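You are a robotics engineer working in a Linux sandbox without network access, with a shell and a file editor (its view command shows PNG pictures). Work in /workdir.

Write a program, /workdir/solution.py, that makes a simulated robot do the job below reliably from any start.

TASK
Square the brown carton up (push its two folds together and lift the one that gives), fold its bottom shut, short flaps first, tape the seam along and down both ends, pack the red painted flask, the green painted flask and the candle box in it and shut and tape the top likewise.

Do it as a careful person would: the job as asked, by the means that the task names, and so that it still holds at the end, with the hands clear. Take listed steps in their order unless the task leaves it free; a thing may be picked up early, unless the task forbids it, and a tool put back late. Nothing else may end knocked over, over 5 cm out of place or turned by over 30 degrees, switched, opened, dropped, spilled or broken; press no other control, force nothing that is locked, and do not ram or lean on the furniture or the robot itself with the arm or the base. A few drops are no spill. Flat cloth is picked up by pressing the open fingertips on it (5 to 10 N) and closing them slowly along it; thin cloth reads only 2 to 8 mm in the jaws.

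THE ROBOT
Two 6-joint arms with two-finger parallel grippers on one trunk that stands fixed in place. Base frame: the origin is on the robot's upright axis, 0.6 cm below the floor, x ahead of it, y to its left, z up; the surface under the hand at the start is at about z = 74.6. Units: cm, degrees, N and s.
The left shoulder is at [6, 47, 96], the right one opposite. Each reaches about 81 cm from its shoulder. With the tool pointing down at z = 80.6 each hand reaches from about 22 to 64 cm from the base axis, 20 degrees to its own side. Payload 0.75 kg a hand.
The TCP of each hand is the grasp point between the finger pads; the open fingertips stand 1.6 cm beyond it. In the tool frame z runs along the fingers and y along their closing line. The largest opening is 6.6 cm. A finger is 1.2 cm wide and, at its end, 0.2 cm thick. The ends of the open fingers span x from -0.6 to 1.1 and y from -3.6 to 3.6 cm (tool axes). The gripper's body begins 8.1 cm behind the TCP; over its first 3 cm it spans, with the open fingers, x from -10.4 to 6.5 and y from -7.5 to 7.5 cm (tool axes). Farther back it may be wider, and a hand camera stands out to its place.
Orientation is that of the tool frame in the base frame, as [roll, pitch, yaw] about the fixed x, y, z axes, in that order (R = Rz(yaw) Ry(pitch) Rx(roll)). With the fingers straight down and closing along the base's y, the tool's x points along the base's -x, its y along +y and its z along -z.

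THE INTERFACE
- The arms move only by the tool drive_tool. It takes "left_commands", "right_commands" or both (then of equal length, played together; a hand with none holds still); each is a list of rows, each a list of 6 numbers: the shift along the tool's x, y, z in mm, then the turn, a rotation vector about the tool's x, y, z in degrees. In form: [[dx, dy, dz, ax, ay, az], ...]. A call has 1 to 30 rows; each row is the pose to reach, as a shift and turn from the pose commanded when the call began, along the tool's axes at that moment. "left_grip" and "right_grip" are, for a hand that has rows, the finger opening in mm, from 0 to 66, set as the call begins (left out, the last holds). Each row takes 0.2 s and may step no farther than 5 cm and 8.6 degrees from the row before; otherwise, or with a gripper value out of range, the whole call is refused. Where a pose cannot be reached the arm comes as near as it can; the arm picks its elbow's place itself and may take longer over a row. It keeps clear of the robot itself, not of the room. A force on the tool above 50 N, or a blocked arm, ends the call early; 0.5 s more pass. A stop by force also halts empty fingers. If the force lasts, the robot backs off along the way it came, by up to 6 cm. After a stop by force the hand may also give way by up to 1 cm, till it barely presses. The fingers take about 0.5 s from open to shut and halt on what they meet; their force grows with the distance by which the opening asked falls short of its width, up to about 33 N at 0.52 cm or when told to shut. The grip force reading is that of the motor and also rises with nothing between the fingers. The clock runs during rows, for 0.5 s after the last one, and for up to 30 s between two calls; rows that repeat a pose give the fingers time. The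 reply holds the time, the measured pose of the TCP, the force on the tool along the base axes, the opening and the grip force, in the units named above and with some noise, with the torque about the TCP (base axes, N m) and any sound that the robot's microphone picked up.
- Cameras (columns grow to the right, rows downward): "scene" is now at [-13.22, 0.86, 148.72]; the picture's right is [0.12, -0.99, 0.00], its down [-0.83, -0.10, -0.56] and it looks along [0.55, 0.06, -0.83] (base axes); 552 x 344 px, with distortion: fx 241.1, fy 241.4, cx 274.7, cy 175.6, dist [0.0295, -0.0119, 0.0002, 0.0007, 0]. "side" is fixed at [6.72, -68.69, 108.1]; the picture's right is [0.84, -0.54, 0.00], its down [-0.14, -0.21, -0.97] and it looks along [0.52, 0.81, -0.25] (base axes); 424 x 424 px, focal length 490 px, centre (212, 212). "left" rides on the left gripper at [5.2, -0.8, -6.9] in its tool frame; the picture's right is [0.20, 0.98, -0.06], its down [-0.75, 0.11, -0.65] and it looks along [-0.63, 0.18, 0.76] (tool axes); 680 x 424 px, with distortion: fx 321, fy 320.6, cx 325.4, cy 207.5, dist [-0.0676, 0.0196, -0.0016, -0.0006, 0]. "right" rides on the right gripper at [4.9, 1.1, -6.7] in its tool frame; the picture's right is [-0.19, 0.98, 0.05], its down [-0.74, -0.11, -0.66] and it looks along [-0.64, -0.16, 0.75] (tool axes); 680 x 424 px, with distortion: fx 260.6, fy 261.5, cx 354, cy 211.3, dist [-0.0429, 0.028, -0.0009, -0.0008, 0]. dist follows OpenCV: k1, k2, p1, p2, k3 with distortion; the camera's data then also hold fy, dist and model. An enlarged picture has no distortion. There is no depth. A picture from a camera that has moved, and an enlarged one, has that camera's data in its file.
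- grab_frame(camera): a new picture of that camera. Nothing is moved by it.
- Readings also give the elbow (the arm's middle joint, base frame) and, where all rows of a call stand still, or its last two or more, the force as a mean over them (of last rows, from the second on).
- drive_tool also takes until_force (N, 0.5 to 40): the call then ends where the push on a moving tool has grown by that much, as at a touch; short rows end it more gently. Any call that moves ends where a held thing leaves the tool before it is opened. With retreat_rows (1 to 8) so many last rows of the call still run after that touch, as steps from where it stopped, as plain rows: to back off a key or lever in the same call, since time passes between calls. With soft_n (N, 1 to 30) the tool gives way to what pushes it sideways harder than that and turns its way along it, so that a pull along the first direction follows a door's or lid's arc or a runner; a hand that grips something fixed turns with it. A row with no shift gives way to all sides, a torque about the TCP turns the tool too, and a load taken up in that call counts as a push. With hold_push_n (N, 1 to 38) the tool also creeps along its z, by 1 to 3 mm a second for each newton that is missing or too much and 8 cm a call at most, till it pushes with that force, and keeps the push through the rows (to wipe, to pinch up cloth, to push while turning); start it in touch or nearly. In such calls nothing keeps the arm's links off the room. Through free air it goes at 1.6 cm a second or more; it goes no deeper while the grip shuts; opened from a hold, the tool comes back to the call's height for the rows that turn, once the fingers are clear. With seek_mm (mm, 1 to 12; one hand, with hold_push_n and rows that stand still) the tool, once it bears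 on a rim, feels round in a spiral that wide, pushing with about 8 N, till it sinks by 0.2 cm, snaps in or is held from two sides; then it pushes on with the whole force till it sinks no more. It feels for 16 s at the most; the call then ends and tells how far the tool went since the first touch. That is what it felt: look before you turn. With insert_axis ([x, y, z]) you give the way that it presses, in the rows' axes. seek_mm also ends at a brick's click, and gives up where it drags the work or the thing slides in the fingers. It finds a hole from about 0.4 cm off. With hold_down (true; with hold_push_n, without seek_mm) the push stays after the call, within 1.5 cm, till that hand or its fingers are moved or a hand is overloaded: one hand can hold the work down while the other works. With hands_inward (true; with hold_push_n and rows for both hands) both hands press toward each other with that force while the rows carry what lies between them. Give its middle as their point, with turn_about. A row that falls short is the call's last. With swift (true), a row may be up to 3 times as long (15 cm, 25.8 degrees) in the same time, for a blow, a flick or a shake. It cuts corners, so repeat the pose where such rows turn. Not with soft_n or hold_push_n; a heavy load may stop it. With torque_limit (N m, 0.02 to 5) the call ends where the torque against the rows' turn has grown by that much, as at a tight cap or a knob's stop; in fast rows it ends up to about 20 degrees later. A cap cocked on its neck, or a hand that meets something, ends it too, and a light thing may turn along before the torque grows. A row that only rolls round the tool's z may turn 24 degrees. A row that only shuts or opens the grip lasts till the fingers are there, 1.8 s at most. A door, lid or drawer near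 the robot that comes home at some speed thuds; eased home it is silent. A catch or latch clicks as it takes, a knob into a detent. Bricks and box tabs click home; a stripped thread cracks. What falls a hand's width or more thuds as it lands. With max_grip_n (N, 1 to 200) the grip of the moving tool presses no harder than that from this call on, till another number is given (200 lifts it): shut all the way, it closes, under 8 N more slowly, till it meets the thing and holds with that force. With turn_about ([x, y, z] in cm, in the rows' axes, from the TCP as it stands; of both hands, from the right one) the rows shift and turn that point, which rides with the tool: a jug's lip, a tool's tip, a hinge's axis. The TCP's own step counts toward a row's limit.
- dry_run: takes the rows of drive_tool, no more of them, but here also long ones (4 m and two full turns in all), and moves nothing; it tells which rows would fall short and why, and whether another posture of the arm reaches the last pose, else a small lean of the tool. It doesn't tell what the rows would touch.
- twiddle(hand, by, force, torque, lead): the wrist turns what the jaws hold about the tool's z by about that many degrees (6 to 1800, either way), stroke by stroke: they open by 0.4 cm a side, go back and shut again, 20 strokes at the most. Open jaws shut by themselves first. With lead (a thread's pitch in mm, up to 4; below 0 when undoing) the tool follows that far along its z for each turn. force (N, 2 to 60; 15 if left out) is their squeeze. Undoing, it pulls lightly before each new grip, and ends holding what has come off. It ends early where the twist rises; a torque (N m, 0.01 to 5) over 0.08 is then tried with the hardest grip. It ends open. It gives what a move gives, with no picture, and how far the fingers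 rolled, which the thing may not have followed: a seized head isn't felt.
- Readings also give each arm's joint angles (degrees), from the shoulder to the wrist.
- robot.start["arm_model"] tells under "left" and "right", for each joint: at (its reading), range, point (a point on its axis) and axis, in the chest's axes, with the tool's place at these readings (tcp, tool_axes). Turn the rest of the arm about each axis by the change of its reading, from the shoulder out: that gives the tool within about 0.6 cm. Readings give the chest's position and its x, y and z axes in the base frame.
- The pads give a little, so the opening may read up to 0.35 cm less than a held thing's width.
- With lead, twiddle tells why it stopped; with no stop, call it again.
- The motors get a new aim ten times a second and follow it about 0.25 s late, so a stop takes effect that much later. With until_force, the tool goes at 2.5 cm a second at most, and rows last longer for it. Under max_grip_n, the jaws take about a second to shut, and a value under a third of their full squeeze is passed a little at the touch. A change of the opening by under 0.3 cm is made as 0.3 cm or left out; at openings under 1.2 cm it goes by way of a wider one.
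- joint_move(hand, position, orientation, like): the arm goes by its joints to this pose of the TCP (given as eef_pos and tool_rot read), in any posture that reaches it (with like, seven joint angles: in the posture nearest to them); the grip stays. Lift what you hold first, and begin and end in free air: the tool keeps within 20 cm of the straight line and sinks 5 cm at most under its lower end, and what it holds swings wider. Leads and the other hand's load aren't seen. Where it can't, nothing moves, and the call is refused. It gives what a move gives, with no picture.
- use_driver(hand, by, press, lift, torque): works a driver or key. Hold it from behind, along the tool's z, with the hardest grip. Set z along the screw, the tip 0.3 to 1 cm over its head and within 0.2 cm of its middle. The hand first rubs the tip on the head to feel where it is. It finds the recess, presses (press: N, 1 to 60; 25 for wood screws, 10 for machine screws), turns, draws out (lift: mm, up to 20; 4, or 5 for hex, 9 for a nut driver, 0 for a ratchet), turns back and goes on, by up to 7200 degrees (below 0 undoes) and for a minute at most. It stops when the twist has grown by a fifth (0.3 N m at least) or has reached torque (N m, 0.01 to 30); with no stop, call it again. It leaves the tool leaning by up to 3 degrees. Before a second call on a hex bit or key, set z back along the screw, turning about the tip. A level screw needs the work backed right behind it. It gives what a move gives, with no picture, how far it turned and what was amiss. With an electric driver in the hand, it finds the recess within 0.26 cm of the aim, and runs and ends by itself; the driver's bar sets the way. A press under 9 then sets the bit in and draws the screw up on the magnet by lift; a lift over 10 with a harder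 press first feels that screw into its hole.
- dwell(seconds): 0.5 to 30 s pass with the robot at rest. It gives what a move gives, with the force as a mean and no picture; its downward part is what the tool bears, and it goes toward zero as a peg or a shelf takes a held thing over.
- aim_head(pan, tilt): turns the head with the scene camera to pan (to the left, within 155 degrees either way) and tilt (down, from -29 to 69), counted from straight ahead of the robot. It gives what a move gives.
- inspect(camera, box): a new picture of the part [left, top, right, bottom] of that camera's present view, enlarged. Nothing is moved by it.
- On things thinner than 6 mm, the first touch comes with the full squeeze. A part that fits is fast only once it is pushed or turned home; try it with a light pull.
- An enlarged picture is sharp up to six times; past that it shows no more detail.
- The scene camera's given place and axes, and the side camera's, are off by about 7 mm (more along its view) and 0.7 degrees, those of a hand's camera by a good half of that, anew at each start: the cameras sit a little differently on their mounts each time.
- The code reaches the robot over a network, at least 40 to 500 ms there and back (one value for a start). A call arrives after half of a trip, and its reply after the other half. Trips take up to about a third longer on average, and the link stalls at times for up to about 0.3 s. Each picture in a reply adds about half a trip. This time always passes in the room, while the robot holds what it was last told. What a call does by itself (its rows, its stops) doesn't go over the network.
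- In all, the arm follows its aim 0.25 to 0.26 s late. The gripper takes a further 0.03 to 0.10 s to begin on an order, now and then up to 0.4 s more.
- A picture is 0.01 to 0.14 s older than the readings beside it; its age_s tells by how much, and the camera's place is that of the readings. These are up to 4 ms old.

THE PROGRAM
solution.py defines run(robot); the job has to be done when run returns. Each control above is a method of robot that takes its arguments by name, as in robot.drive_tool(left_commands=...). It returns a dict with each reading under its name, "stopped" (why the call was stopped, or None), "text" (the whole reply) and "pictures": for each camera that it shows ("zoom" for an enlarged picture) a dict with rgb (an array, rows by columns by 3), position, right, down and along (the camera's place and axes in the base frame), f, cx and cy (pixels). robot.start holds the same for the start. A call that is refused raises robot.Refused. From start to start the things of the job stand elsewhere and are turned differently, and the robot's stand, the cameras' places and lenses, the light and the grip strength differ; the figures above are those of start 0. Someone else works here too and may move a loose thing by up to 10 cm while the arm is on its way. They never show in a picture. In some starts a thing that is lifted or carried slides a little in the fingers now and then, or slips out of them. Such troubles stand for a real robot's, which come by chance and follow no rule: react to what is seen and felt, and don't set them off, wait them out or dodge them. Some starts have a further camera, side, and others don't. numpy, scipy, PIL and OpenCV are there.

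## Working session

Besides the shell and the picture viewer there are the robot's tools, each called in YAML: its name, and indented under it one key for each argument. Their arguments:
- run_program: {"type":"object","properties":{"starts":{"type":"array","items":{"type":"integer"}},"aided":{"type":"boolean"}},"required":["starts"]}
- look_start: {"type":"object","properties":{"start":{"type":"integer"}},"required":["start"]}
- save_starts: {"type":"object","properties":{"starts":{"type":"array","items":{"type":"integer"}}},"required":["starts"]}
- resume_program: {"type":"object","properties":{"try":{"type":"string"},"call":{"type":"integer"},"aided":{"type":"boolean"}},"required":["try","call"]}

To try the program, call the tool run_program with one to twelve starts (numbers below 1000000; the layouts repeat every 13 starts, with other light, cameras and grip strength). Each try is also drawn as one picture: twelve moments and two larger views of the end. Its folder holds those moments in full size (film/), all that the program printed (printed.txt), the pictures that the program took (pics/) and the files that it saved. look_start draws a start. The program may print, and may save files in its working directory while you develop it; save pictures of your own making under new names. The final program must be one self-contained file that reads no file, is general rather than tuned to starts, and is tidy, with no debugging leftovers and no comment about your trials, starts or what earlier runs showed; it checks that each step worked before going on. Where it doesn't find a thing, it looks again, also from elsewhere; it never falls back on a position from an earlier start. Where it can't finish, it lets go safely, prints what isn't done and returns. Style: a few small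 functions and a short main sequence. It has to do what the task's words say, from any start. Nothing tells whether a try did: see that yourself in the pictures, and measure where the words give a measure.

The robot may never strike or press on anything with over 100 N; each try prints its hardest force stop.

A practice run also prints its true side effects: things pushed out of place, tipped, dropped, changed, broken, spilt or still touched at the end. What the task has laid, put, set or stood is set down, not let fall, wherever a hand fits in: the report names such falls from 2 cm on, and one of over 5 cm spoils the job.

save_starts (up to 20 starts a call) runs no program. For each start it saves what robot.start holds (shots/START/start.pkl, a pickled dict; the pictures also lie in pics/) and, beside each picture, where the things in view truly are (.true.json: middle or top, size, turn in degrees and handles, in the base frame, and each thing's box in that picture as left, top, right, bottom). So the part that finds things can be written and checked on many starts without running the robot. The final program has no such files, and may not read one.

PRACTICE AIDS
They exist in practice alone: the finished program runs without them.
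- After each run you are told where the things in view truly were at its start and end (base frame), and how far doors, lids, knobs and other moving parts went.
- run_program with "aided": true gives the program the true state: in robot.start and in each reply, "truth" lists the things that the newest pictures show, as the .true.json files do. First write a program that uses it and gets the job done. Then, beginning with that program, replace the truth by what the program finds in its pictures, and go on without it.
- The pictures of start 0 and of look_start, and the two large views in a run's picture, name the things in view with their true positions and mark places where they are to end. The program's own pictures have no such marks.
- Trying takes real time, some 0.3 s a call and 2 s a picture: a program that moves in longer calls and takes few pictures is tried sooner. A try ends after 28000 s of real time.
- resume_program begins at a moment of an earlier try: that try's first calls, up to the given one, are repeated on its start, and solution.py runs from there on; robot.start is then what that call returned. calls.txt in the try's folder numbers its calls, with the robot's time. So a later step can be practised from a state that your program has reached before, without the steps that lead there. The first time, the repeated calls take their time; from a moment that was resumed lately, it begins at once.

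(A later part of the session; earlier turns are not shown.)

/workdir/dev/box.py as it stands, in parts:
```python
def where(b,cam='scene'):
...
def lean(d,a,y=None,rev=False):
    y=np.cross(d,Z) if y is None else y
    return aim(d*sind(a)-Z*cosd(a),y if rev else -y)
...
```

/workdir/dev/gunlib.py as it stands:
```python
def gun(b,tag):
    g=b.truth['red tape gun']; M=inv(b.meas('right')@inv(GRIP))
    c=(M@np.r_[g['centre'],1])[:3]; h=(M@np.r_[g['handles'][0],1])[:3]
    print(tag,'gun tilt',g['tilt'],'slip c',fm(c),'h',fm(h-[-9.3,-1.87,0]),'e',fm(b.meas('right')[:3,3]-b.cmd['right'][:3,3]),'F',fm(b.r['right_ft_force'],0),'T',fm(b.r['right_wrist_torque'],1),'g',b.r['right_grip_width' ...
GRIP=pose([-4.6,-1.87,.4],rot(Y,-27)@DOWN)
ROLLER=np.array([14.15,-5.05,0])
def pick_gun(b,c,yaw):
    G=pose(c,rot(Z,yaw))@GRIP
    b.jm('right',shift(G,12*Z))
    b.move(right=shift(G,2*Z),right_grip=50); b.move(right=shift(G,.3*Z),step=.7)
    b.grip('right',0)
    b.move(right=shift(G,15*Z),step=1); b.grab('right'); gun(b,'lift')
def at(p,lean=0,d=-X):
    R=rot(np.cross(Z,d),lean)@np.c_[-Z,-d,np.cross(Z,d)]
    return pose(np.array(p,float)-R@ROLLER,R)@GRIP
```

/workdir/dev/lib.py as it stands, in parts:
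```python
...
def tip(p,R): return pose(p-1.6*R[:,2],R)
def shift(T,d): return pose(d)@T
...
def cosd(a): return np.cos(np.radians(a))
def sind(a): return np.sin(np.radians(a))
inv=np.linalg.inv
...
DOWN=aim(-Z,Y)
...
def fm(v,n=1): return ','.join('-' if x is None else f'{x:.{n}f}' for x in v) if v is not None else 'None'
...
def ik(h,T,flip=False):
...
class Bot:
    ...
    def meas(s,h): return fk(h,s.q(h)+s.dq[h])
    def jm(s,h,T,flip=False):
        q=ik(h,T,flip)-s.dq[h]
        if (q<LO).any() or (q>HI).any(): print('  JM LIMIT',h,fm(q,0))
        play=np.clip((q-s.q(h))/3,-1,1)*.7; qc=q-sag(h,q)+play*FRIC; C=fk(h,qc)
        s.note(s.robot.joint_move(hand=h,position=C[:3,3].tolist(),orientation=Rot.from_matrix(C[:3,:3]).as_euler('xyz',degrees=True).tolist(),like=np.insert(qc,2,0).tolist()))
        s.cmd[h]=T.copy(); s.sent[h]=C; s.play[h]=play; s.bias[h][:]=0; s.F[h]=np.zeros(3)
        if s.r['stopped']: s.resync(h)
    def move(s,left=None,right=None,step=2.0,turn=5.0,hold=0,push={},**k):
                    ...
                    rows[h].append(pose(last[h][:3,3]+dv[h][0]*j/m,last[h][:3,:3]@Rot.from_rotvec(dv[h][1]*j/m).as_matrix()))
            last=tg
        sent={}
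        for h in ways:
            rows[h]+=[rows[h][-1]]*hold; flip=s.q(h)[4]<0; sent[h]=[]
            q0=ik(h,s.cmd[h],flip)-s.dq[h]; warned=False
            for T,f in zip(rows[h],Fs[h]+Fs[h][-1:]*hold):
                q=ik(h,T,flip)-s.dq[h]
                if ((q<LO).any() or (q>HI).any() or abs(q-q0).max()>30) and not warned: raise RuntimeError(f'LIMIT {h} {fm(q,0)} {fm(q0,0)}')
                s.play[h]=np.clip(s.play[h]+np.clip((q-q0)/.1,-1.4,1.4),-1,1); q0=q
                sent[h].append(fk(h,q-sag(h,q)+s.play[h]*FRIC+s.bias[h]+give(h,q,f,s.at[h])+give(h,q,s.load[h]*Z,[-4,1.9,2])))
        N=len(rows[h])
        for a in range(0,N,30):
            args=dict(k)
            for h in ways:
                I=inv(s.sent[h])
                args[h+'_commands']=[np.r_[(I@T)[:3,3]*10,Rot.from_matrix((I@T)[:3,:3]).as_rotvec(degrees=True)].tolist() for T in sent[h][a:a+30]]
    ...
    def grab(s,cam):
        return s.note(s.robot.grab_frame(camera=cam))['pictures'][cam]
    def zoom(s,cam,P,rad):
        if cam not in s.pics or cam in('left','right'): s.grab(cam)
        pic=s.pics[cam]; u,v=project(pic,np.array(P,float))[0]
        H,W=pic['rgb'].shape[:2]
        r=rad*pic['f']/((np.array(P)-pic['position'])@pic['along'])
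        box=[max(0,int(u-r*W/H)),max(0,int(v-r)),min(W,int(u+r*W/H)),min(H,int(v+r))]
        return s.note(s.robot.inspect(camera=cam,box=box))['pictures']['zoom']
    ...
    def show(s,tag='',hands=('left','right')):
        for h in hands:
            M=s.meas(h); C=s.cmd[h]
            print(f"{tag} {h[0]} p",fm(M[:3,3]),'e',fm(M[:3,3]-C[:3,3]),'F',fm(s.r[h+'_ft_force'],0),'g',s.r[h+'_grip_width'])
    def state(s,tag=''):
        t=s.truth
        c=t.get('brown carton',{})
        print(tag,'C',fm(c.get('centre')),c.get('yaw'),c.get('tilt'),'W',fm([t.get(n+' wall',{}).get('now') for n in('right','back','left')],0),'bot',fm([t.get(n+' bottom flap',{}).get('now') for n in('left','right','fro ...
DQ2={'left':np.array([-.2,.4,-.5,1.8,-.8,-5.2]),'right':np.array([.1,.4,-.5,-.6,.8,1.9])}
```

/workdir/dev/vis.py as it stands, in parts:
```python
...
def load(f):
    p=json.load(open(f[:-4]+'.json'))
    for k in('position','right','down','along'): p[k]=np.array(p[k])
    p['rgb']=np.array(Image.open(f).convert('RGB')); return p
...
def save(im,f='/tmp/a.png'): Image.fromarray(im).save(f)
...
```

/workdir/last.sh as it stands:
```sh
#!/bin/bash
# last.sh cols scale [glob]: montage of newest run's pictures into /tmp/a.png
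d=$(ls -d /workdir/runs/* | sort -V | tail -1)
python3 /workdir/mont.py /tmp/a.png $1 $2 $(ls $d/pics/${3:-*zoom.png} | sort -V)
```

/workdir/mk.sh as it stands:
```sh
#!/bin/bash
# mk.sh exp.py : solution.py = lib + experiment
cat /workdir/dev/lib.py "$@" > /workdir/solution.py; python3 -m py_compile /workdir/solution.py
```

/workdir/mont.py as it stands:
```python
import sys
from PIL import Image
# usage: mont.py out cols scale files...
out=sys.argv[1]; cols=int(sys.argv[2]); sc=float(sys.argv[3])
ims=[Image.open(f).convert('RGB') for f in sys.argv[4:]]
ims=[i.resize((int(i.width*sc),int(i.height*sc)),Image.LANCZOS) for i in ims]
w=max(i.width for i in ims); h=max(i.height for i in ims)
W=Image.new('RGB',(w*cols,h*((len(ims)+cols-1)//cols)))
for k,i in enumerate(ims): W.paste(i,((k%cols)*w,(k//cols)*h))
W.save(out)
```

```bash
cd /workdir; cat > dev/e7.py <<'EOF'
def run(robot):
    b=Bot(robot,DQ2); table=74.9
    b.move(right=shift(b.cmd['right'],7*Z+2*X)); b.jm('right',tip(np.array([40,-30,100]),DOWN))
    C,th=where(b); c=C[:3,3]; u=C[:3,0]; n=C[:3,2]; b.state('free'); print('#',C)
    def look(tag,pic=1):
        if pic: b.show(tag); b.zoom('side',c+5*Z,20)
        b.grab('scene'); b.state(tag)
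    look('free')
    R=lean(u,55); p=c+4.75*Z-6.5*u
    b.jm('left',tip(p+9*Z,R)); b.move(left=tip(p+6*Z,R),left_grip=66)
    b.move(left=tip(p+.5*Z,R),push={'left':-14*Z},step=.6); look('held')
    b.truth['red tape gun']=dict(centre=[47.0,-41.7,77.8],handles=[[0,0,0]],tilt=0)
    pick_gun(b,np.array([47.0,-41.7,77.8]),-9); b.load['right']=5
    d=-u; e=c+10.36*u
    P=[at(e+4.2*u+1*Z,-35,d),at(e+1.2*u+0*Z,-35,d),at(e+1.2*u+4.7*Z,-35,d),at(e+6*Z,-20,d),at(c+6*Z,0,d),at(c+6*Z-10*u,20,d),at(c-11.5*u,45,d)]
    for T in P: print('#',fm(T[:3,3]),fm(ik('right',T),0))
EOF
./mk.sh dev/box.py dev/gunlib.py dev/e7.py; python3 fake.py last
```

```text
ok ['# [[ 0.05 -0.    1.   42.65]', '# 43.5,-33.9,101.6 20,-17,143,-177,14,36', '# 43.4,-30.9,100.6 27,-14,142,-154,18,17', '# 43.4,-30.9,105.3 27,-20,136,-122,9,-17', '# 43.2,-25.7,109.6 42,-16,122,-67,29,-81', '# 42.4,-9.1,111.8 63,11,85,-63,61,-98', '# 41.6,7.4,111.8 73,55,13,-63,90,-136', '# 41.2,16.5,102.6 76,67,13,-72,96,-146']
```

```bash
cd /workdir; cat > dev/e7.py <<'EOF'
def run(robot):
    b=Bot(robot,DQ2); table=74.9
    b.move(right=shift(b.cmd['right'],7*Z+2*X)); b.jm('right',tip(np.array([40,-30,100]),DOWN))
    C,th=where(b); c=C[:3,3]; u=C[:3,0]; n=C[:3,2]; b.state('free')
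    def look(tag,pic=1):
        if pic: b.show(tag); b.zoom('side',c+5*Z,20)
        b.grab('scene'); b.state(tag)
    look('free')
    R=lean(u,55); p=c+4.75*Z-6.5*u
    b.jm('left',tip(p+9*Z,R)); b.move(left=tip(p+6*Z,R),left_grip=66)
    b.move(left=tip(p+.5*Z,R),push={'left':-14*Z},step=.6); look('held')
    b.truth['red tape gun']=dict(centre=[47.0,-41.7,77.8],handles=[[0,0,0]],tilt=0)
    pick_gun(b,np.array([47.0,-41.7,77.8]),-9); b.load['right']=5; b.at['right']=(inv(GRIP)@np.r_[ROLLER,1])[:3]
    d=-u; e=c+10.36*u
    b.move(right=shift(b.cmd['right'],12*Z))
    b.jm('right',at(e+3.2*u+8*Z,-35,d)); b.move(right=at(e+3.2*u+6*Z,-35,d)); look('ready')
EOF
./mk.sh dev/box.py dev/gunlib.py dev/e7.py; python3 fake.py last
```

```text
[]
["b.jm('right',at(e+3.2*u+8*Z,-35,d)); b.move(right=at(e+3.2*u+6*Z,-35,d)); look('ready')"] RuntimeError('LIMIT right 22,-23,137,-117,3,-25 22,-25,134,-46,3,-97')
```

resume_program:
  try: "029_start2"
  call: 108
  aided: true

```text
start 2: the program ran to its end; ended at 197 s after 22 calls; force stops 0; side effects: carton back bottom is still touched; carton front bottom is still touched; tape gun is still touched; picture: runs/030_start2/film.png
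truly, at the start (base frame, cm): brown carton middle [45.2, -2.1, 75.1], turned -90.0 degrees; red painted flask middle [49.3, 22.9, 77.1], turned 73.0 degrees; brown carton inside top [41.2, -2.1, 82.8], turned -90.0 degrees; green painted flask middle [41.1, 27.8, 77.1], turned -84.0 degrees; candle box middle [57.5, 23.0, 77.0], turned -122.0 degrees; order tray middle [49.0, 24.3, 75.8], turned -99.0 degrees; brown carton back bottom flap middle [36.7, -17.1, 76.0], turned to 0.0 degrees (shut 90.0, open 0.0); brown carton front bottom flap middle [36.8, -2.1, 75.1], turned to 0.0 degrees (shut 90.0, open 0.0); brown carton left bottom flap middle [37.2, 0.4, 75.8], turned to 0.0 degrees (shut 90.0, open 0.0); brown carton right bottom flap middle [37.1, -19.6, 75.4], turned to -0.0 degrees (shut 90.0, open 0.0); brown carton back wall middle [45.1, -17.1, 76.0], turned to 178.0 degrees (shut 90.0, open 0.0); brown carton left wall middle [45.2, 0.4, 75.8], turned to 2.0 degrees (shut 90.0, open 0.0); brown carton back top flap middle [53.5, -17.2, 76.0], turned to 0.0 degrees (shut 90.0, open 0.0); brown carton left top flap middle [53.2, 0.3, 75.8], turned to 0.0 degrees (shut 90.0, open 0.0); brown carton front top flap middle [53.6, -2.2, 75.1], turned to 0.0 degrees (shut 90.0, open 0.0); checked cloth middle [71.2, 49.9, 77.0], its own corners [[78.0, 49.3, 78.0], [76.5, 41.9, 75.1], [77.1, 43.8, 77.8], [67.5, 60.9, 75.0]], 22% lying open
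truly, at the end (base frame, cm): brown carton middle [33.4, -5.7, 87.1], turned -90.0 degrees; red painted flask middle [49.3, 22.9, 77.1], turned 73.0 degrees; brown carton inside top [41.1, -5.6, 91.0], turned -90.0 degrees; green painted flask middle [41.1, 27.8, 77.1], turned -84.0 degrees; candle box middle [57.5, 23.0, 77.0], turned -122.0 degrees; brown carton left bottom flap middle [40.9, 0.5, 91.2], turned to 90.0 degrees (shut 90.0, open 0.0); brown carton left wall middle [41.0, 4.3, 87.1], turned to 88.3 degrees (shut 90.0, open 0.0); red tape gun middle [41.2, -31.0, 101.7], turned 93.0 degrees; brown carton front bottom flap middle [37.2, -5.7, 91.6], turned to 90.3 degrees (shut 90.0, open 0.0); brown carton back bottom flap middle [44.9, -6.0, 91.6], turned to 90.3 degrees (shut 90.0, open 0.0); brown carton back wall middle [48.8, -6.0, 87.1], turned to 91.7 degrees (shut 90.0, open 0.0); brown carton left top flap middle [41.0, 4.3, 79.1], turned to 0.0 degrees (shut 90.0, open 0.0); brown carton right bottom flap middle [41.2, -12.2, 91.3], turned to 90.0 degrees (shut 90.0, open 0.0); brown carton front top flap middle [33.6, -5.7, 78.7], turned to 2.4 degrees (shut 90.0, open 0.0); brown carton back top flap middle [48.8, -6.0, 78.7], turned to 0.1 degrees (shut 90.0, open 0.0); brown carton right wall middle [41.2, -16.0, 87.1], turned to 88.3 degrees (shut 90.0, open 0.0)
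truly, parts that move: brown carton back bottom flap turns from 90 (shut) to 0 (open) degrees: 0 at the start, -1.4 to 90.3 on the way, 90.3 at the end; brown carton front bottom flap turns from 90 (shut) to 0 (open) degrees: 0 at the start, -1.5 to 90.3 on the way, 90.3 at the end; brown carton left bottom flap turns from 90 (shut) to 0 (open) degrees: 0 at the start, 0 to 90 on the way, 90 at the end; brown carton right bottom flap turns from 90 (shut) to 0 (open) degrees: -0 at the start, -0 to 93.7 on the way, 90 at the end; brown carton back wall turns from 90 (shut) to 0 (open) degrees: 178 at the start, 90.2 to 178 on the way, 91.7 at the end; brown carton left wall turns from 90 (shut) to 0 (open) degrees: 2 at the start, 2 to 89.8 on the way, 88.3 at the end; brown carton back top flap turns from 90 (shut) to 0 (open) degrees: 0 at the start, -0.3 to 2.1 on the way, 0.1 at the end; brown carton left top flap turns from 90 (shut) to 0 (open) degrees: 0 at the start, 0 to 0 on the way, 0 at the end
free C 33.5,-5.7,87.1 -90.0 90 W 88,92,88 bot 88,88,35,47 top 0,0,2,0
free l p 37.9,8.7,96.0 e 0.0,0.0,0.0 F 7,-5,-2 g 2.02
free r p 40.1,-29.9,101.5 e 0.1,0.1,-0.1 F 8,3,1 g 0.0
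free C 33.5,-5.7,87.1 -90.0 90 W 88,92,88 bot 88,88,35,47 top 0,0,2,0
held l p 41.1,2.0,93.1 e -0.1,0.0,-0.1 F 1,-1,21 g 6.59
held r p 40.0,-30.0,101.4 e 0.0,0.0,-0.2 F 8,5,0 g 0.0
held C 33.4,-5.7,87.1 -90.0 90 W 88,92,88 bot 90,90,90,90 top 0,0,2,0
lift gun tilt 0 slip c 0.4,-0.0,0.3 h 0.4,0.1,-0.0 e -0.4,-0.1,-0.5 F 2,0,-10 T -0.0,0.2,0.1 g 2.2
ready l p 41.1,2.0,93.2 e -0.0,0.0,-0.1 F 1,-1,21 g 6.59
ready r p 41.0,-32.6,106.9 e -0.1,0.1,0.3 F -0,1,-2 g 2.2
ready C 33.4,-5.7,87.1 -90.0 90 W 88,92,88 bot 90,90,90,90 top 0,0,2,0
```

```bash
cd /workdir; ./last.sh 3 1; tail -3 runs/030_start2/calls.txt | cut -c1-200
```

```text
128 196.5 s drive_tool
129 196.6 s inspect
130 196.8 s grab_frame
```

View /tmp/a.png

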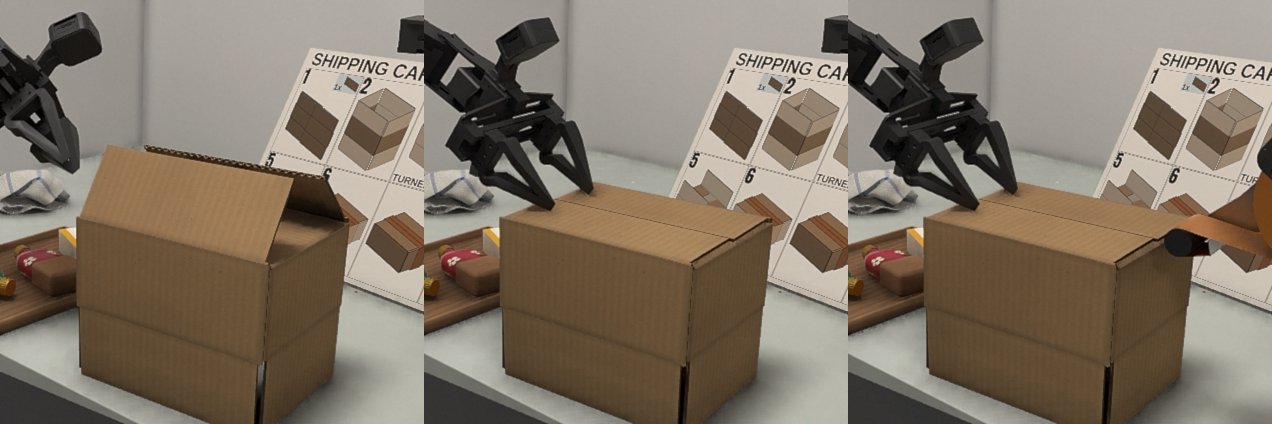

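```bash
cd /workdir; sed -i 's/abs(q-q0).max()>30/abs(q-q0).max()>(30 if abs(q[4])>15 else 400)/' dev/lib.py; cat > dev/e7.py <<'EOF'
def run(robot):
    b=Bot(robot,DQ2); table=74.9
    C,th=where(b); c=C[:3,3]; u=C[:3,0]; n=C[:3,2]; b.state('free')
    def look(tag,pic=1):
        if pic: b.show(tag,['right']); b.zoom('side',c+5*Z+3*u,13)
        b.grab('scene'); b.state(tag); print('   roller',fm(inv(C)@b.meas('right')@inv(GRIP)@np.r_[ROLLER,1]),[k for k in b.truth if 'tape' in k])
    b.load['right']=5; b.at['right']=(inv(GRIP)@np.r_[ROLLER,1])[:3]
    d=-u; e=c+10.36*u
    b.jm('right',at(e+3.2*u+4*Z,-35,d))
    b.move(right=at(e+2.2*u+.3*Z,-35,d),step=1)
    b.move(right=at(e+1.2*u+.3*Z,-35,d),step=.5,push={'right':4*d}); look('wall')
    b.move(right=at(e+1.2*u+4.5*Z,-35,d),step=.5,push={'right':4*d}); look('up')
    A=np.arange(15,91,15); D=[u*cosd(a)+Z*sind(a) for a in A]
    b.move(right=[at(e-.2*u+4.9*Z+1.2*k,-35+a/4,d) for a,k in zip(A,D)],step=.5,push={'right':[-4*k for k in D]}); look('over')
    b.move(right=at(c+6.1*Z,0,d),step=.7,push={'right':-6*Z}); look('mid')
    b.zoom('scene',c+5*Z,13); b.grab('right'); b.grab('left')
EOF
./mk.sh dev/box.py dev/gunlib.py dev/e7.py
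```

```text
(no output)
```

resume_program:
  try: "030_start2"
  call: 130
  aided: true

```text
start 2: the program ran to its end; ended at 216 s after 19 calls; force stops 0; side effects: carton back bottom is still touched; carton front bottom is still touched; tape gun is still touched; picture: runs/031_start2/film.png
truly, at the start (base frame, cm): brown carton middle [45.2, -2.1, 75.1], turned -90.0 degrees; red painted flask middle [49.3, 22.9, 77.1], turned 73.0 degrees; brown carton inside top [41.2, -2.1, 82.8], turned -90.0 degrees; green painted flask middle [41.1, 27.8, 77.1], turned -84.0 degrees; candle box middle [57.5, 23.0, 77.0], turned -122.0 degrees; order tray middle [49.0, 24.3, 75.8], turned -99.0 degrees; brown carton back bottom flap middle [36.7, -17.1, 76.0], turned to 0.0 degrees (shut 90.0, open 0.0); brown carton front bottom flap middle [36.8, -2.1, 75.1], turned to 0.0 degrees (shut 90.0, open 0.0); brown carton left bottom flap middle [37.2, 0.4, 75.8], turned to 0.0 degrees (shut 90.0, open 0.0); brown carton right bottom flap middle [37.1, -19.6, 75.4], turned to -0.0 degrees (shut 90.0, open 0.0); brown carton back wall middle [45.1, -17.1, 76.0], turned to 178.0 degrees (shut 90.0, open 0.0); brown carton left wall middle [45.2, 0.4, 75.8], turned to 2.0 degrees (shut 90.0, open 0.0); brown carton back top flap middle [53.5, -17.2, 76.0], turned to 0.0 degrees (shut 90.0, open 0.0); brown carton left top flap middle [53.2, 0.3, 75.8], turned to 0.0 degrees (shut 90.0, open 0.0); brown carton front top flap middle [53.6, -2.2, 75.1], turned to 0.0 degrees (shut 90.0, open 0.0); checked cloth middle [71.2, 49.9, 77.0], its own corners [[78.0, 49.3, 78.0], [76.5, 41.9, 75.1], [77.1, 43.8, 77.8], [67.5, 60.9, 75.0]], 22%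 lying open
truly, at the end (base frame, cm): brown carton middle [33.5, -4.5, 87.9], turned -89.0 degrees; red painted flask middle [49.3, 22.9, 77.1], turned 73.0 degrees; brown carton inside top [41.2, -4.1, 91.8], turned -89.0 degrees; green painted flask middle [41.1, 27.8, 77.1], turned -84.0 degrees; candle box middle [57.5, 23.0, 77.0], turned -122.0 degrees; brown carton left bottom flap middle [41.0, 2.1, 91.5], turned to 90.0 degrees (shut 90.0, open 0.0); brown carton left wall middle [41.1, 5.5, 87.0], turned to 88.3 degrees (shut 90.0, open 0.0); brown carton front bottom flap middle [37.3, -4.0, 92.4], turned to 90.3 degrees (shut 90.0, open 0.0); red tape gun middle [42.5, -14.8, 107.0], turned -103.0 degrees; brown carton back bottom flap middle [45.0, -4.4, 92.4], turned to 90.3 degrees (shut 90.0, open 0.0); brown carton back wall middle [48.8, -4.7, 87.9], turned to 91.7 degrees (shut 90.0, open 0.0); brown carton right bottom flap middle [41.3, -10.6, 92.6], turned to 90.0 degrees (shut 90.0, open 0.0); brown carton left top flap middle [41.1, 4.8, 79.0], turned to 0.0 degrees (shut 90.0, open 0.0); brown carton front top flap middle [33.6, -5.2, 79.5], turned to 1.9 degrees (shut 90.0, open 0.0); brown carton right wall middle [41.3, -14.8, 88.8], turned to 88.3 degrees (shut 90.0, open 0.0); brown carton right top flap middle [41.2, -15.4, 80.8], turned to 0.0 degrees (shut 90.0, open 0.0)
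truly, parts that move: brown carton back bottom flap turns from 90 (shut) to 0 (open) degrees: 0 at the start, 0 to 90.3 on the way, 90.3 at the end; brown carton front bottom flap turns from 90 (shut) to 0 (open) degrees: 0 at the start, 0 to 90.3 on the way, 90.3 at the end; brown carton left bottom flap turns from 90 (shut) to 0 (open) degrees: 0 at the start, 0 to 90 on the way, 90 at the end; brown carton right bottom flap turns from 90 (shut) to 0 (open) degrees: -0 at the start, -0 to 90 on the way, 90 at the end; brown carton back wall turns from 90 (shut) to 0 (open) degrees: 178 at the start, 91.7 to 178 on the way, 91.7 at the end; brown carton left wall turns from 90 (shut) to 0 (open) degrees: 2 at the start, 2 to 88.3 on the way, 88.3 at the end; brown carton back top flap turns from 90 (shut) to 0 (open) degrees: 0 at the start, 0 to 0 on the way, 0 at the end; brown carton left top flap turns from 90 (shut) to 0 (open) degrees: 0 at the start, 0 to 0 on the way, 0 at the end
free C 33.4,-5.7,87.1 -90.0 90 W 88,92,88 bot 90,90,90,90 top 0,0,2,-
wall r p 41.1,-31.0,101.0 e 0.2,-0.2,0.1 F -5,-9,-3 g 2.2
wall C 33.5,-5.7,87.1 -90.0 90 W 88,92,88 bot 90,90,90,90 top 0,0,2,-
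   roller 11.8,-0.4,0.4,1.0 ['red tape gun']
  TXT heard: rip
up r p 40.8,-30.6,105.6 e -0.1,0.2,0.4 F 0,-3,-7 g 2.2
up C 33.5,-5.3,87.3 -90.0 90 W 88,92,88 bot 90,90,90,90 top 0,0,2,-
   roller 11.3,-5.0,-0.0,1.0 ['red tape gun']
  TXT heard: rip
over r p 40.9,-23.4,110.3 e 0.1,-0.3,-0.5 F -3,-5,-6 g 2.2
over C 33.5,-5.6,87.1 -89.0 90 W 88,92,88 bot 90,90,90,90 top 0,0,2,-
   roller 11.2,-5.3,-0.1,1.0 ['red tape gun']
  TXT heard: rip
mid r p 42.4,-11.1,110.9 e 1.7,-2.1,-1.0 F -2,-16,-6 g 2.59
mid C 33.5,-4.5,87.9 -89.0 90 W 88,92,88 bot 90,90,90,90 top 0,0,2,-
   roller 4.9,-4.8,1.4,1.0 ['red tape gun']
```

```bash
cd /workdir; ./last.sh 3 1; ls runs/031*/pics
```

```text
164_scene.json
164_scene.png
165_scene.json
165_scene.png
169_side.json
169_side.png
170_zoom.json
170_zoom.png
171_scene.json
171_scene.png
173_zoom.json
173_zoom.png
174_scene.json
174_scene.png
176_zoom.json
176_zoom.png
177_scene.json
177_scene.png
179_zoom.json
179_zoom.png
180_scene.json
180_scene.png
181_zoom.json
181_zoom.png
182_right.json
182_right.png
183_left.json
183_left.png
```

View /tmp/a.png

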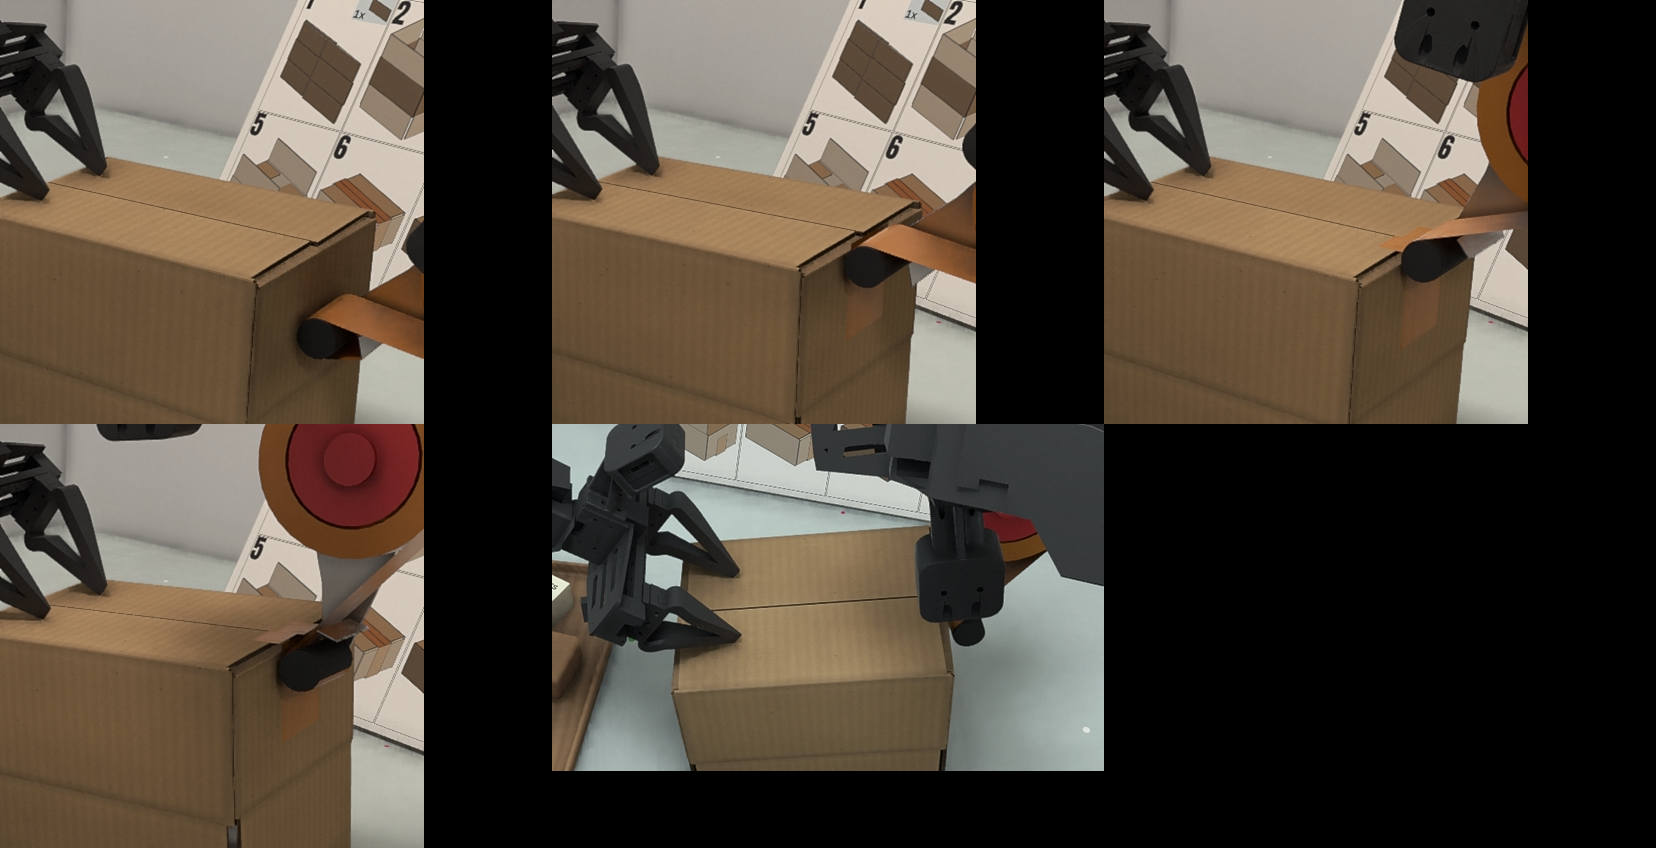

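```bash
cd /workdir; cat > dev/e7.py <<'EOF'
def run(robot):
    b=Bot(robot,DQ2); table=74.9
    C,th=where(b); c=C[:3,3]; u=C[:3,0]; n=C[:3,2]; b.state('free')
    def look(tag,pic=1):
        if pic: b.show(tag,['right']); b.zoom('side',c+5*Z+3*u,13)
        b.grab('scene'); b.state(tag); print('   roller',fm(inv(C)@b.meas('right')@inv(GRIP)@np.r_[ROLLER,1])); gun(b,'  ')
    b.load['right']=5; b.at['right']=(inv(GRIP)@np.r_[ROLLER,1])[:3]
    d=-u; e=c+10.36*u
    b.jm('right',at(e+3.2*u+4*Z,-35,d))
    b.move(right=at(e+2.2*u+.3*Z,-35,d),step=1)
    b.move(right=at(e+1.2*u+.3*Z,-35,d),step=.5,push={'right':3*d})
    b.move(right=at(e+1.2*u+4.3*Z,-35,d),step=.5,push={'right':3*d})
    b.move(right=at(e+1.2*u+7.2*Z,-35,d),step=.5); look('up')
    b.move(right=at(e-1*u+7.2*Z,-15,d),step=.5); look('over')
    b.move(right=at(e-1*u+6.1*Z,-15,d),step=.5,push={'right':-5*Z}); look('down')
    b.move(right=at(c+6.1*Z+5*u,0,d),step=.7,push={'right':-5*Z}); look('q')
    b.move(right=at(c+6.1*Z,0,d),step=.7,push={'right':-5*Z}); look('mid')
    b.zoom('scene',c+5*Z,13)
    b.move(left=shift(b.cmd['left'],8*Z-4*u)); b.jm('left',tip(np.array([40,30,100]),DOWN)); look('let go')
    print(b.truth['red tape gun']); print(b.truth['brown carton']); print(list(b.truth))
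EOF
./mk.sh dev/box.py dev/gunlib.py dev/e7.py
```

```text
(no output)
```

resume_program:
  try: "030_start2"
  call: 130
  aided: true

```text
start 2: the program ran to its end; ended at 224 s after 26 calls; force stops 0; side effects: tape gun is still touched; picture: runs/032_start2/film.png
truly, at the start (base frame, cm): brown carton middle [45.2, -2.1, 75.1], turned -90.0 degrees; red painted flask middle [49.3, 22.9, 77.1], turned 73.0 degrees; brown carton inside top [41.2, -2.1, 82.8], turned -90.0 degrees; green painted flask middle [41.1, 27.8, 77.1], turned -84.0 degrees; candle box middle [57.5, 23.0, 77.0], turned -122.0 degrees; order tray middle [49.0, 24.3, 75.8], turned -99.0 degrees; brown carton back bottom flap middle [36.7, -17.1, 76.0], turned to 0.0 degrees (shut 90.0, open 0.0); brown carton front bottom flap middle [36.8, -2.1, 75.1], turned to 0.0 degrees (shut 90.0, open 0.0); brown carton left bottom flap middle [37.2, 0.4, 75.8], turned to 0.0 degrees (shut 90.0, open 0.0); brown carton right bottom flap middle [37.1, -19.6, 75.4], turned to -0.0 degrees (shut 90.0, open 0.0); brown carton back wall middle [45.1, -17.1, 76.0], turned to 178.0 degrees (shut 90.0, open 0.0); brown carton left wall middle [45.2, 0.4, 75.8], turned to 2.0 degrees (shut 90.0, open 0.0); brown carton back top flap middle [53.5, -17.2, 76.0], turned to 0.0 degrees (shut 90.0, open 0.0); brown carton left top flap middle [53.2, 0.3, 75.8], turned to 0.0 degrees (shut 90.0, open 0.0); brown carton front top flap middle [53.6, -2.2, 75.1], turned to 0.0 degrees (shut 90.0, open 0.0); checked cloth middle [71.2, 49.9, 77.0], its own corners [[78.0, 49.3, 78.0], [76.5, 41.9, 75.1], [77.1, 43.8, 77.8], [67.5, 60.9, 75.0]], 22% lying open
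truly, at the end (base frame, cm): brown carton middle [33.5, -5.7, 87.1], turned -89.0 degrees; red painted flask middle [49.3, 22.9, 77.1], turned 73.0 degrees; brown carton inside top [41.1, -5.6, 91.0], turned -89.0 degrees; green painted flask middle [41.1, 27.8, 77.1], turned -84.0 degrees; candle box middle [57.5, 23.0, 77.0], turned -122.0 degrees; red tape gun middle [41.3, -10.9, 107.2], turned -146.0 degrees; brown carton right bottom flap middle [41.3, -12.2, 91.3], turned to 90.0 degrees (shut 90.0, open 0.0); brown carton front bottom flap middle [37.3, -5.6, 91.6], turned to 90.3 degrees (shut 90.0, open 0.0); brown carton back bottom flap middle [45.0, -6.0, 91.6], turned to 90.3 degrees (shut 90.0, open 0.0); brown carton left bottom flap middle [41.0, 0.6, 91.3], turned to 90.0 degrees (shut 90.0, open 0.0); brown carton right wall middle [41.2, -16.0, 87.1], turned to 88.3 degrees (shut 90.0, open 0.0); brown carton back wall middle [48.8, -5.9, 87.1], turned to 91.7 degrees (shut 90.0, open 0.0); brown carton left wall middle [41.1, 4.4, 87.1], turned to 88.3 degrees (shut 90.0, open 0.0); order tray middle [49.0, 24.3, 75.8], turned -99.0 degrees; brown carton right top flap middle [41.2, -16.0, 79.1], turned to 0.0 degrees (shut 90.0, open 0.0); brown carton front top flap middle [33.6, -5.7, 78.7], turned to 1.9 degrees (shut 90.0, open 0.0)
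truly, parts that move: brown carton back bottom flap turns from 90 (shut) to 0 (open) degrees: 0 at the start, 0 to 90.3 on the way, 90.3 at the end; brown carton front bottom flap turns from 90 (shut) to 0 (open) degrees: 0 at the start, 0 to 90.3 on the way, 90.3 at the end; brown carton left bottom flap turns from 90 (shut) to 0 (open) degrees: 0 at the start, 0 to 90 on the way, 90 at the end; brown carton right bottom flap turns from 90 (shut) to 0 (open) degrees: -0 at the start, -0 to 90 on the way, 90 at the end; brown carton back wall turns from 90 (shut) to 0 (open) degrees: 178 at the start, 91.7 to 178 on the way, 91.7 at the end; brown carton left wall turns from 90 (shut) to 0 (open) degrees: 2 at the start, 2 to 88.3 on the way, 88.3 at the end; brown carton back top flap turns from 90 (shut) to 0 (open) degrees: 0 at the start, 0 to 0 on the way, 0 at the end; brown carton left top flap turns from 90 (shut) to 0 (open) degrees: 0 at the start, 0 to 0 on the way, 0 at the end
free C 33.4,-5.7,87.1 -90.0 90 W 88,92,88 bot 90,90,90,90 top -,0,2,-
  TXT heard: rip
  TXT heard: rip
up r p 40.8,-30.6,108.3 e -0.1,0.1,0.5 F 2,1,-7 g 2.2
up C 33.4,-5.7,87.1 -89.0 90 W 88,92,88 bot 90,90,90,90 top -,0,2,-
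   roller 11.4,-7.7,0.0,1.0
   gun tilt 90 slip c 0.5,-0.2,0.2 h 0.4,-0.1,0.1 e -0.1,0.1,0.5 F 2,1,-7 T -0.0,-0.0,0.2 g 2.2
over r p 40.9,-23.2,111.7 e 0.1,-0.0,0.1 F -4,-6,-7 g 2.2
over C 33.4,-5.7,87.1 -89.0 90 W 88,92,88 bot 90,90,90,90 top -,0,2,-
   roller 9.5,-7.3,0.3,1.0
   gun tilt 90 slip c 0.4,-0.1,0.2 h 0.4,-0.1,-0.0 e 0.1,-0.0,0.1 F -4,-6,-7 T 0.0,-0.1,0.2 g 2.2
down r p 40.9,-23.1,110.7 e 0.1,0.0,0.2 F 0,0,6 g 2.2
down C 33.4,-5.7,87.1 -89.0 90 W 88,92,88 bot 90,90,90,90 top -,0,2,-
   roller 9.4,-6.2,0.2,1.0
   gun tilt 90 slip c 0.4,-0.2,0.2 h 0.3,-0.0,-0.0 e 0.1,0.0,0.2 F 0,0,6 T 0.5,0.1,-0.1 g 2.2
  TXT heard: rip, rip
q r p 41.0,-14.3,112.1 e 0.3,-0.2,0.2 F -2,-4,-0 g 2.2
q C 33.5,-5.7,87.1 -89.0 90 W 88,92,88 bot 90,90,90,90 top -,0,2,-
   roller 5.4,-6.2,0.3,1.0
   gun tilt 89 slip c 0.3,-0.2,0.1 h 0.3,-0.0,-0.0 e 0.3,-0.2,0.2 F -2,-4,-0 T 0.2,-0.1,0.0 g 2.2
  TXT heard: rip, rip
mid r p 40.9,-9.2,112.0 e 0.2,-0.2,0.1 F -3,-7,-0 g 2.2
mid C 33.5,-5.7,87.1 -89.0 90 W 88,92,88 bot 90,90,90,90 top -,0,2,-
   roller 0.5,-6.2,0.4,1.0
   gun tilt 89 slip c 0.3,-0.2,0.1 h 0.2,0.0,0.0 e 0.2,-0.2,0.1 F -3,-7,-0 T 0.2,-0.1,0.1 g 2.2
let go r p 40.9,-9.2,112.0 e 0.2,-0.1,0.1 F -2,-8,0 g 2.2
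let go C 33.5,-5.7,87.1 -89.0 90 W 88,92,88 bot 90,90,90,90 top 0,0,2,-
   roller 0.4,-6.2,0.3,1.0
   gun tilt 89 slip c 0.3,-0.2,0.0 h 0.2,0.1,-0.1 e 0.2,-0.1,0.1 F -2,-8,0 T 0.2,-0.1,0.1 g 2.2
{'name': 'red tape gun', 'centre': [41.3, -10.9, 107.2], 'size': [30.7, 12.5, 5.8], 'yaw': -146.0, 'tilt': 89, 'foot_top_z': [91.8, 122.6], 'handles': [[41.3, -9.2, 116.5]]}
{'name': 'brown carton', 'centre': [33.5, -5.7, 87.1], 'size': [20.0, 9.1, 0.4], 'yaw': -89.0, 'tilt': 90, 'foot_top_z': [82.5, 91.6]}
['brown carton', 'red painted flask', 'inside', 'green painted flask', 'candle box', 'left bottom flap', 'left wall', 'red tape gun', 'front bottom flap', 'back bottom flap', 'back wall', 'right bottom flap', 'front top flap', 'right wall', 'right top flap', 'order tray', 'left top flap']
```

```bash
cd /workdir; ./last.sh 4 .8
```

```text
(no output)
```

View /tmp/a.png

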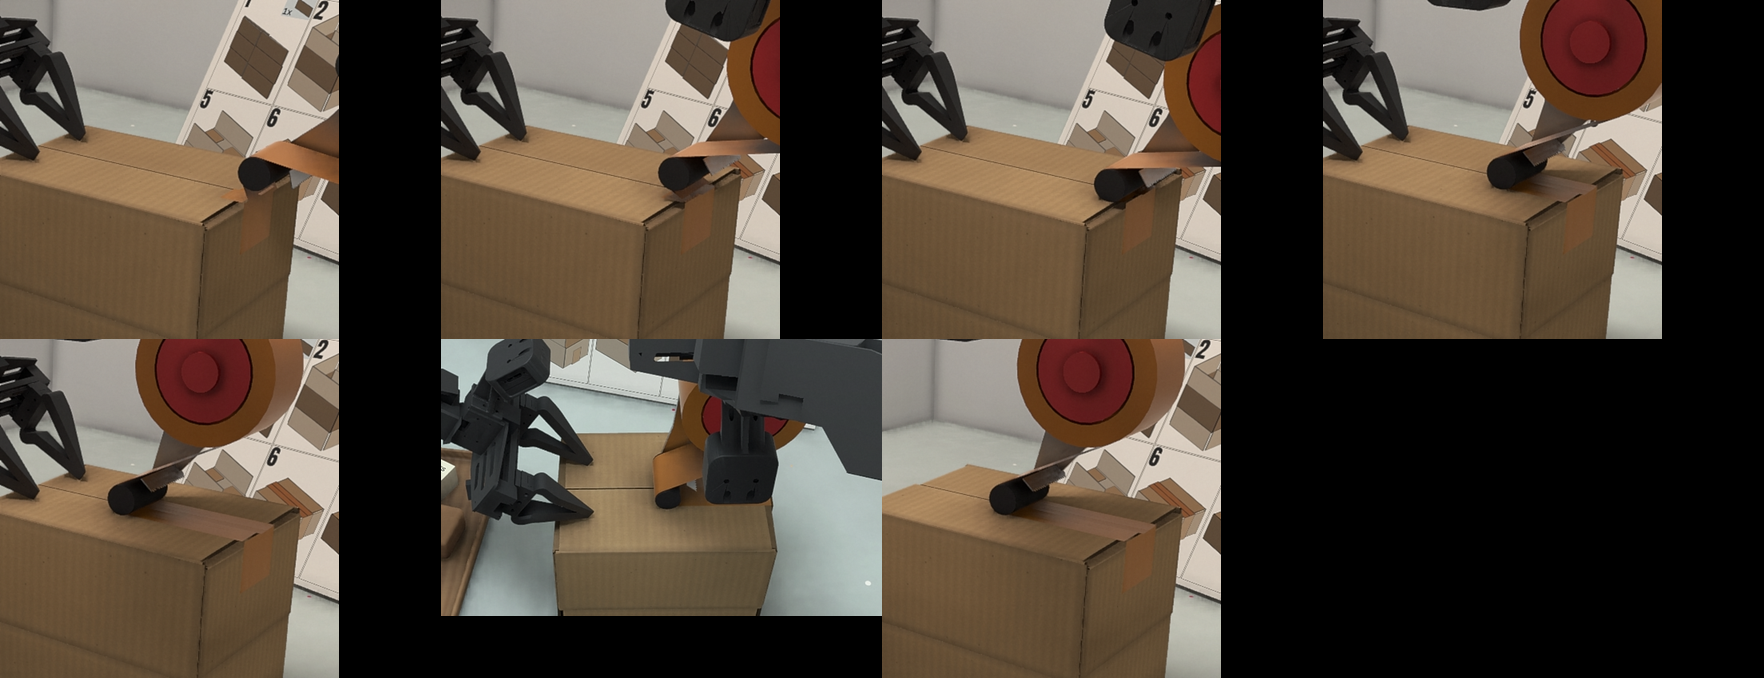

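```bash
cd /workdir; python3 - <<'EOF'
from PIL import Image
import glob
fs=sorted(glob.glob('runs/032*/pics/*zoom.png'))
ims=[Image.open(f).crop((264,160,424,340)).resize((560,630),Image.LANCZOS) for f in (fs[0],fs[1],fs[4])]
M=Image.new('RGB',(1680,630))
for i,m in enumerate(ims): M.paste(m,(560*i,0))
M.save('/tmp/a.png')
EOF
tail -2 runs/032*/calls.txt
```

```text
155 223.2 s inspect
156 223.4 s grab_frame
```

View /tmp/a.png

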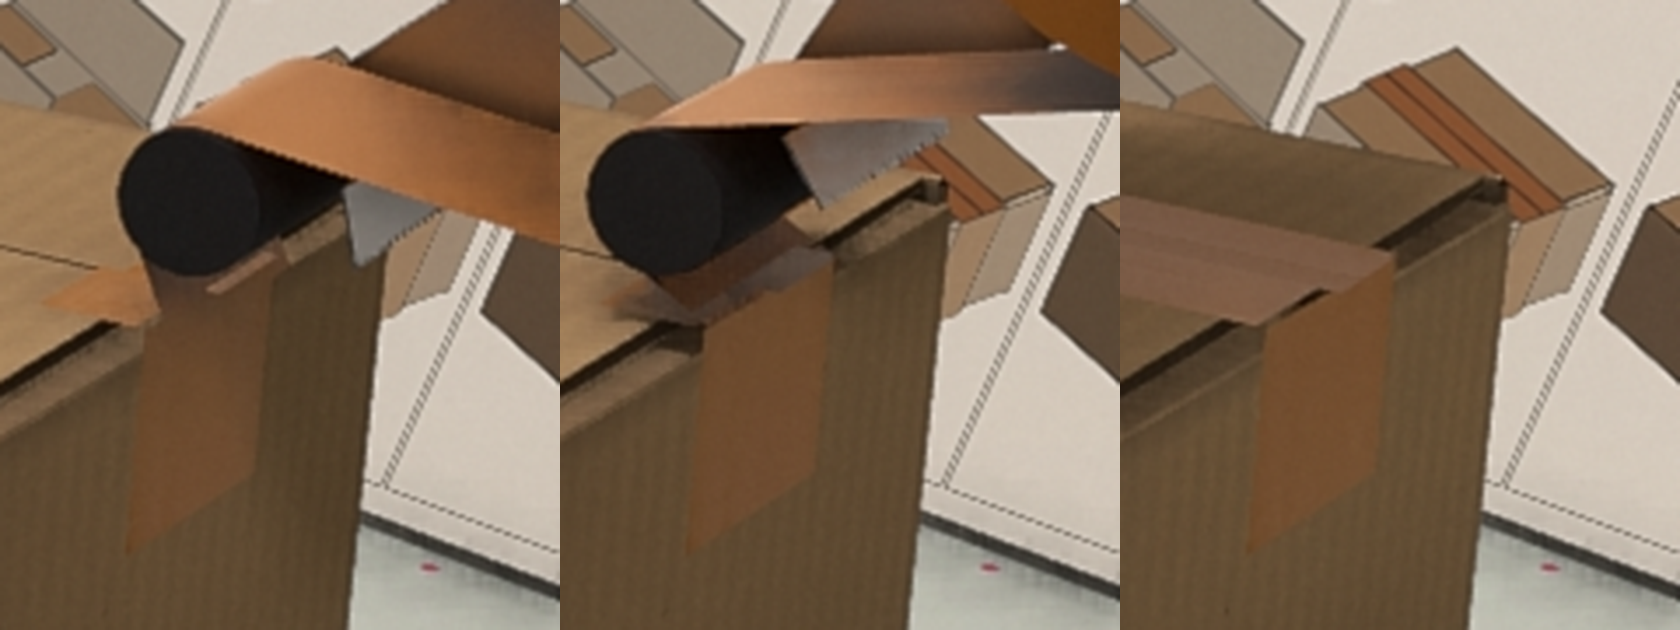

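```bash
cd /workdir; cat > dev/e7.py <<'EOF'
def run(robot):
    b=Bot(robot,DQ2); table=74.9
    C,th=where(b); c=C[:3,3]; u=C[:3,0]; n=C[:3,2]; b.state('free')
    def look(tag,pic=1):
        if pic: b.zoom('side',c+8*Z-1*u,9)
        b.grab('scene'); b.state(tag); print('   roller',fm(inv(C)@b.meas('right')@inv(GRIP)@np.r_[ROLLER,1]),fm(b.r['right_ft_force'],0))
    b.load['right']=5; b.at['right']=(inv(GRIP)@np.r_[ROLLER,1])[:3]
    d=-u; e=c+10.36*u
    b.jm('right',at(c+7.5*Z,0,d)); look('lift')
    b.move(right=at(c+6.1*Z,0,d),step=.7,push={'right':-5*Z})
    b.move(right=at(c+6.1*Z-3*u,0,d),step=.7,push={'right':-5*Z})
    b.move(right=at(c+8*Z-6*u,0,d),step=.7); look('out')
    for a in(-15,-30,-45,-60):
        b.move(right=at(c+8*Z-6*u,a,d),step=.7); look(f'lean{a}')
    b.move(right=at(c+10*Z-9*u,-60,d),step=.7); look('pull')
    b.move(right=at(c+14*Z-9*u,-30,d),step=.7); look('away')
EOF
./mk.sh dev/box.py dev/gunlib.py dev/e7.py; python3 fake.py last
```

```text
ok []
```

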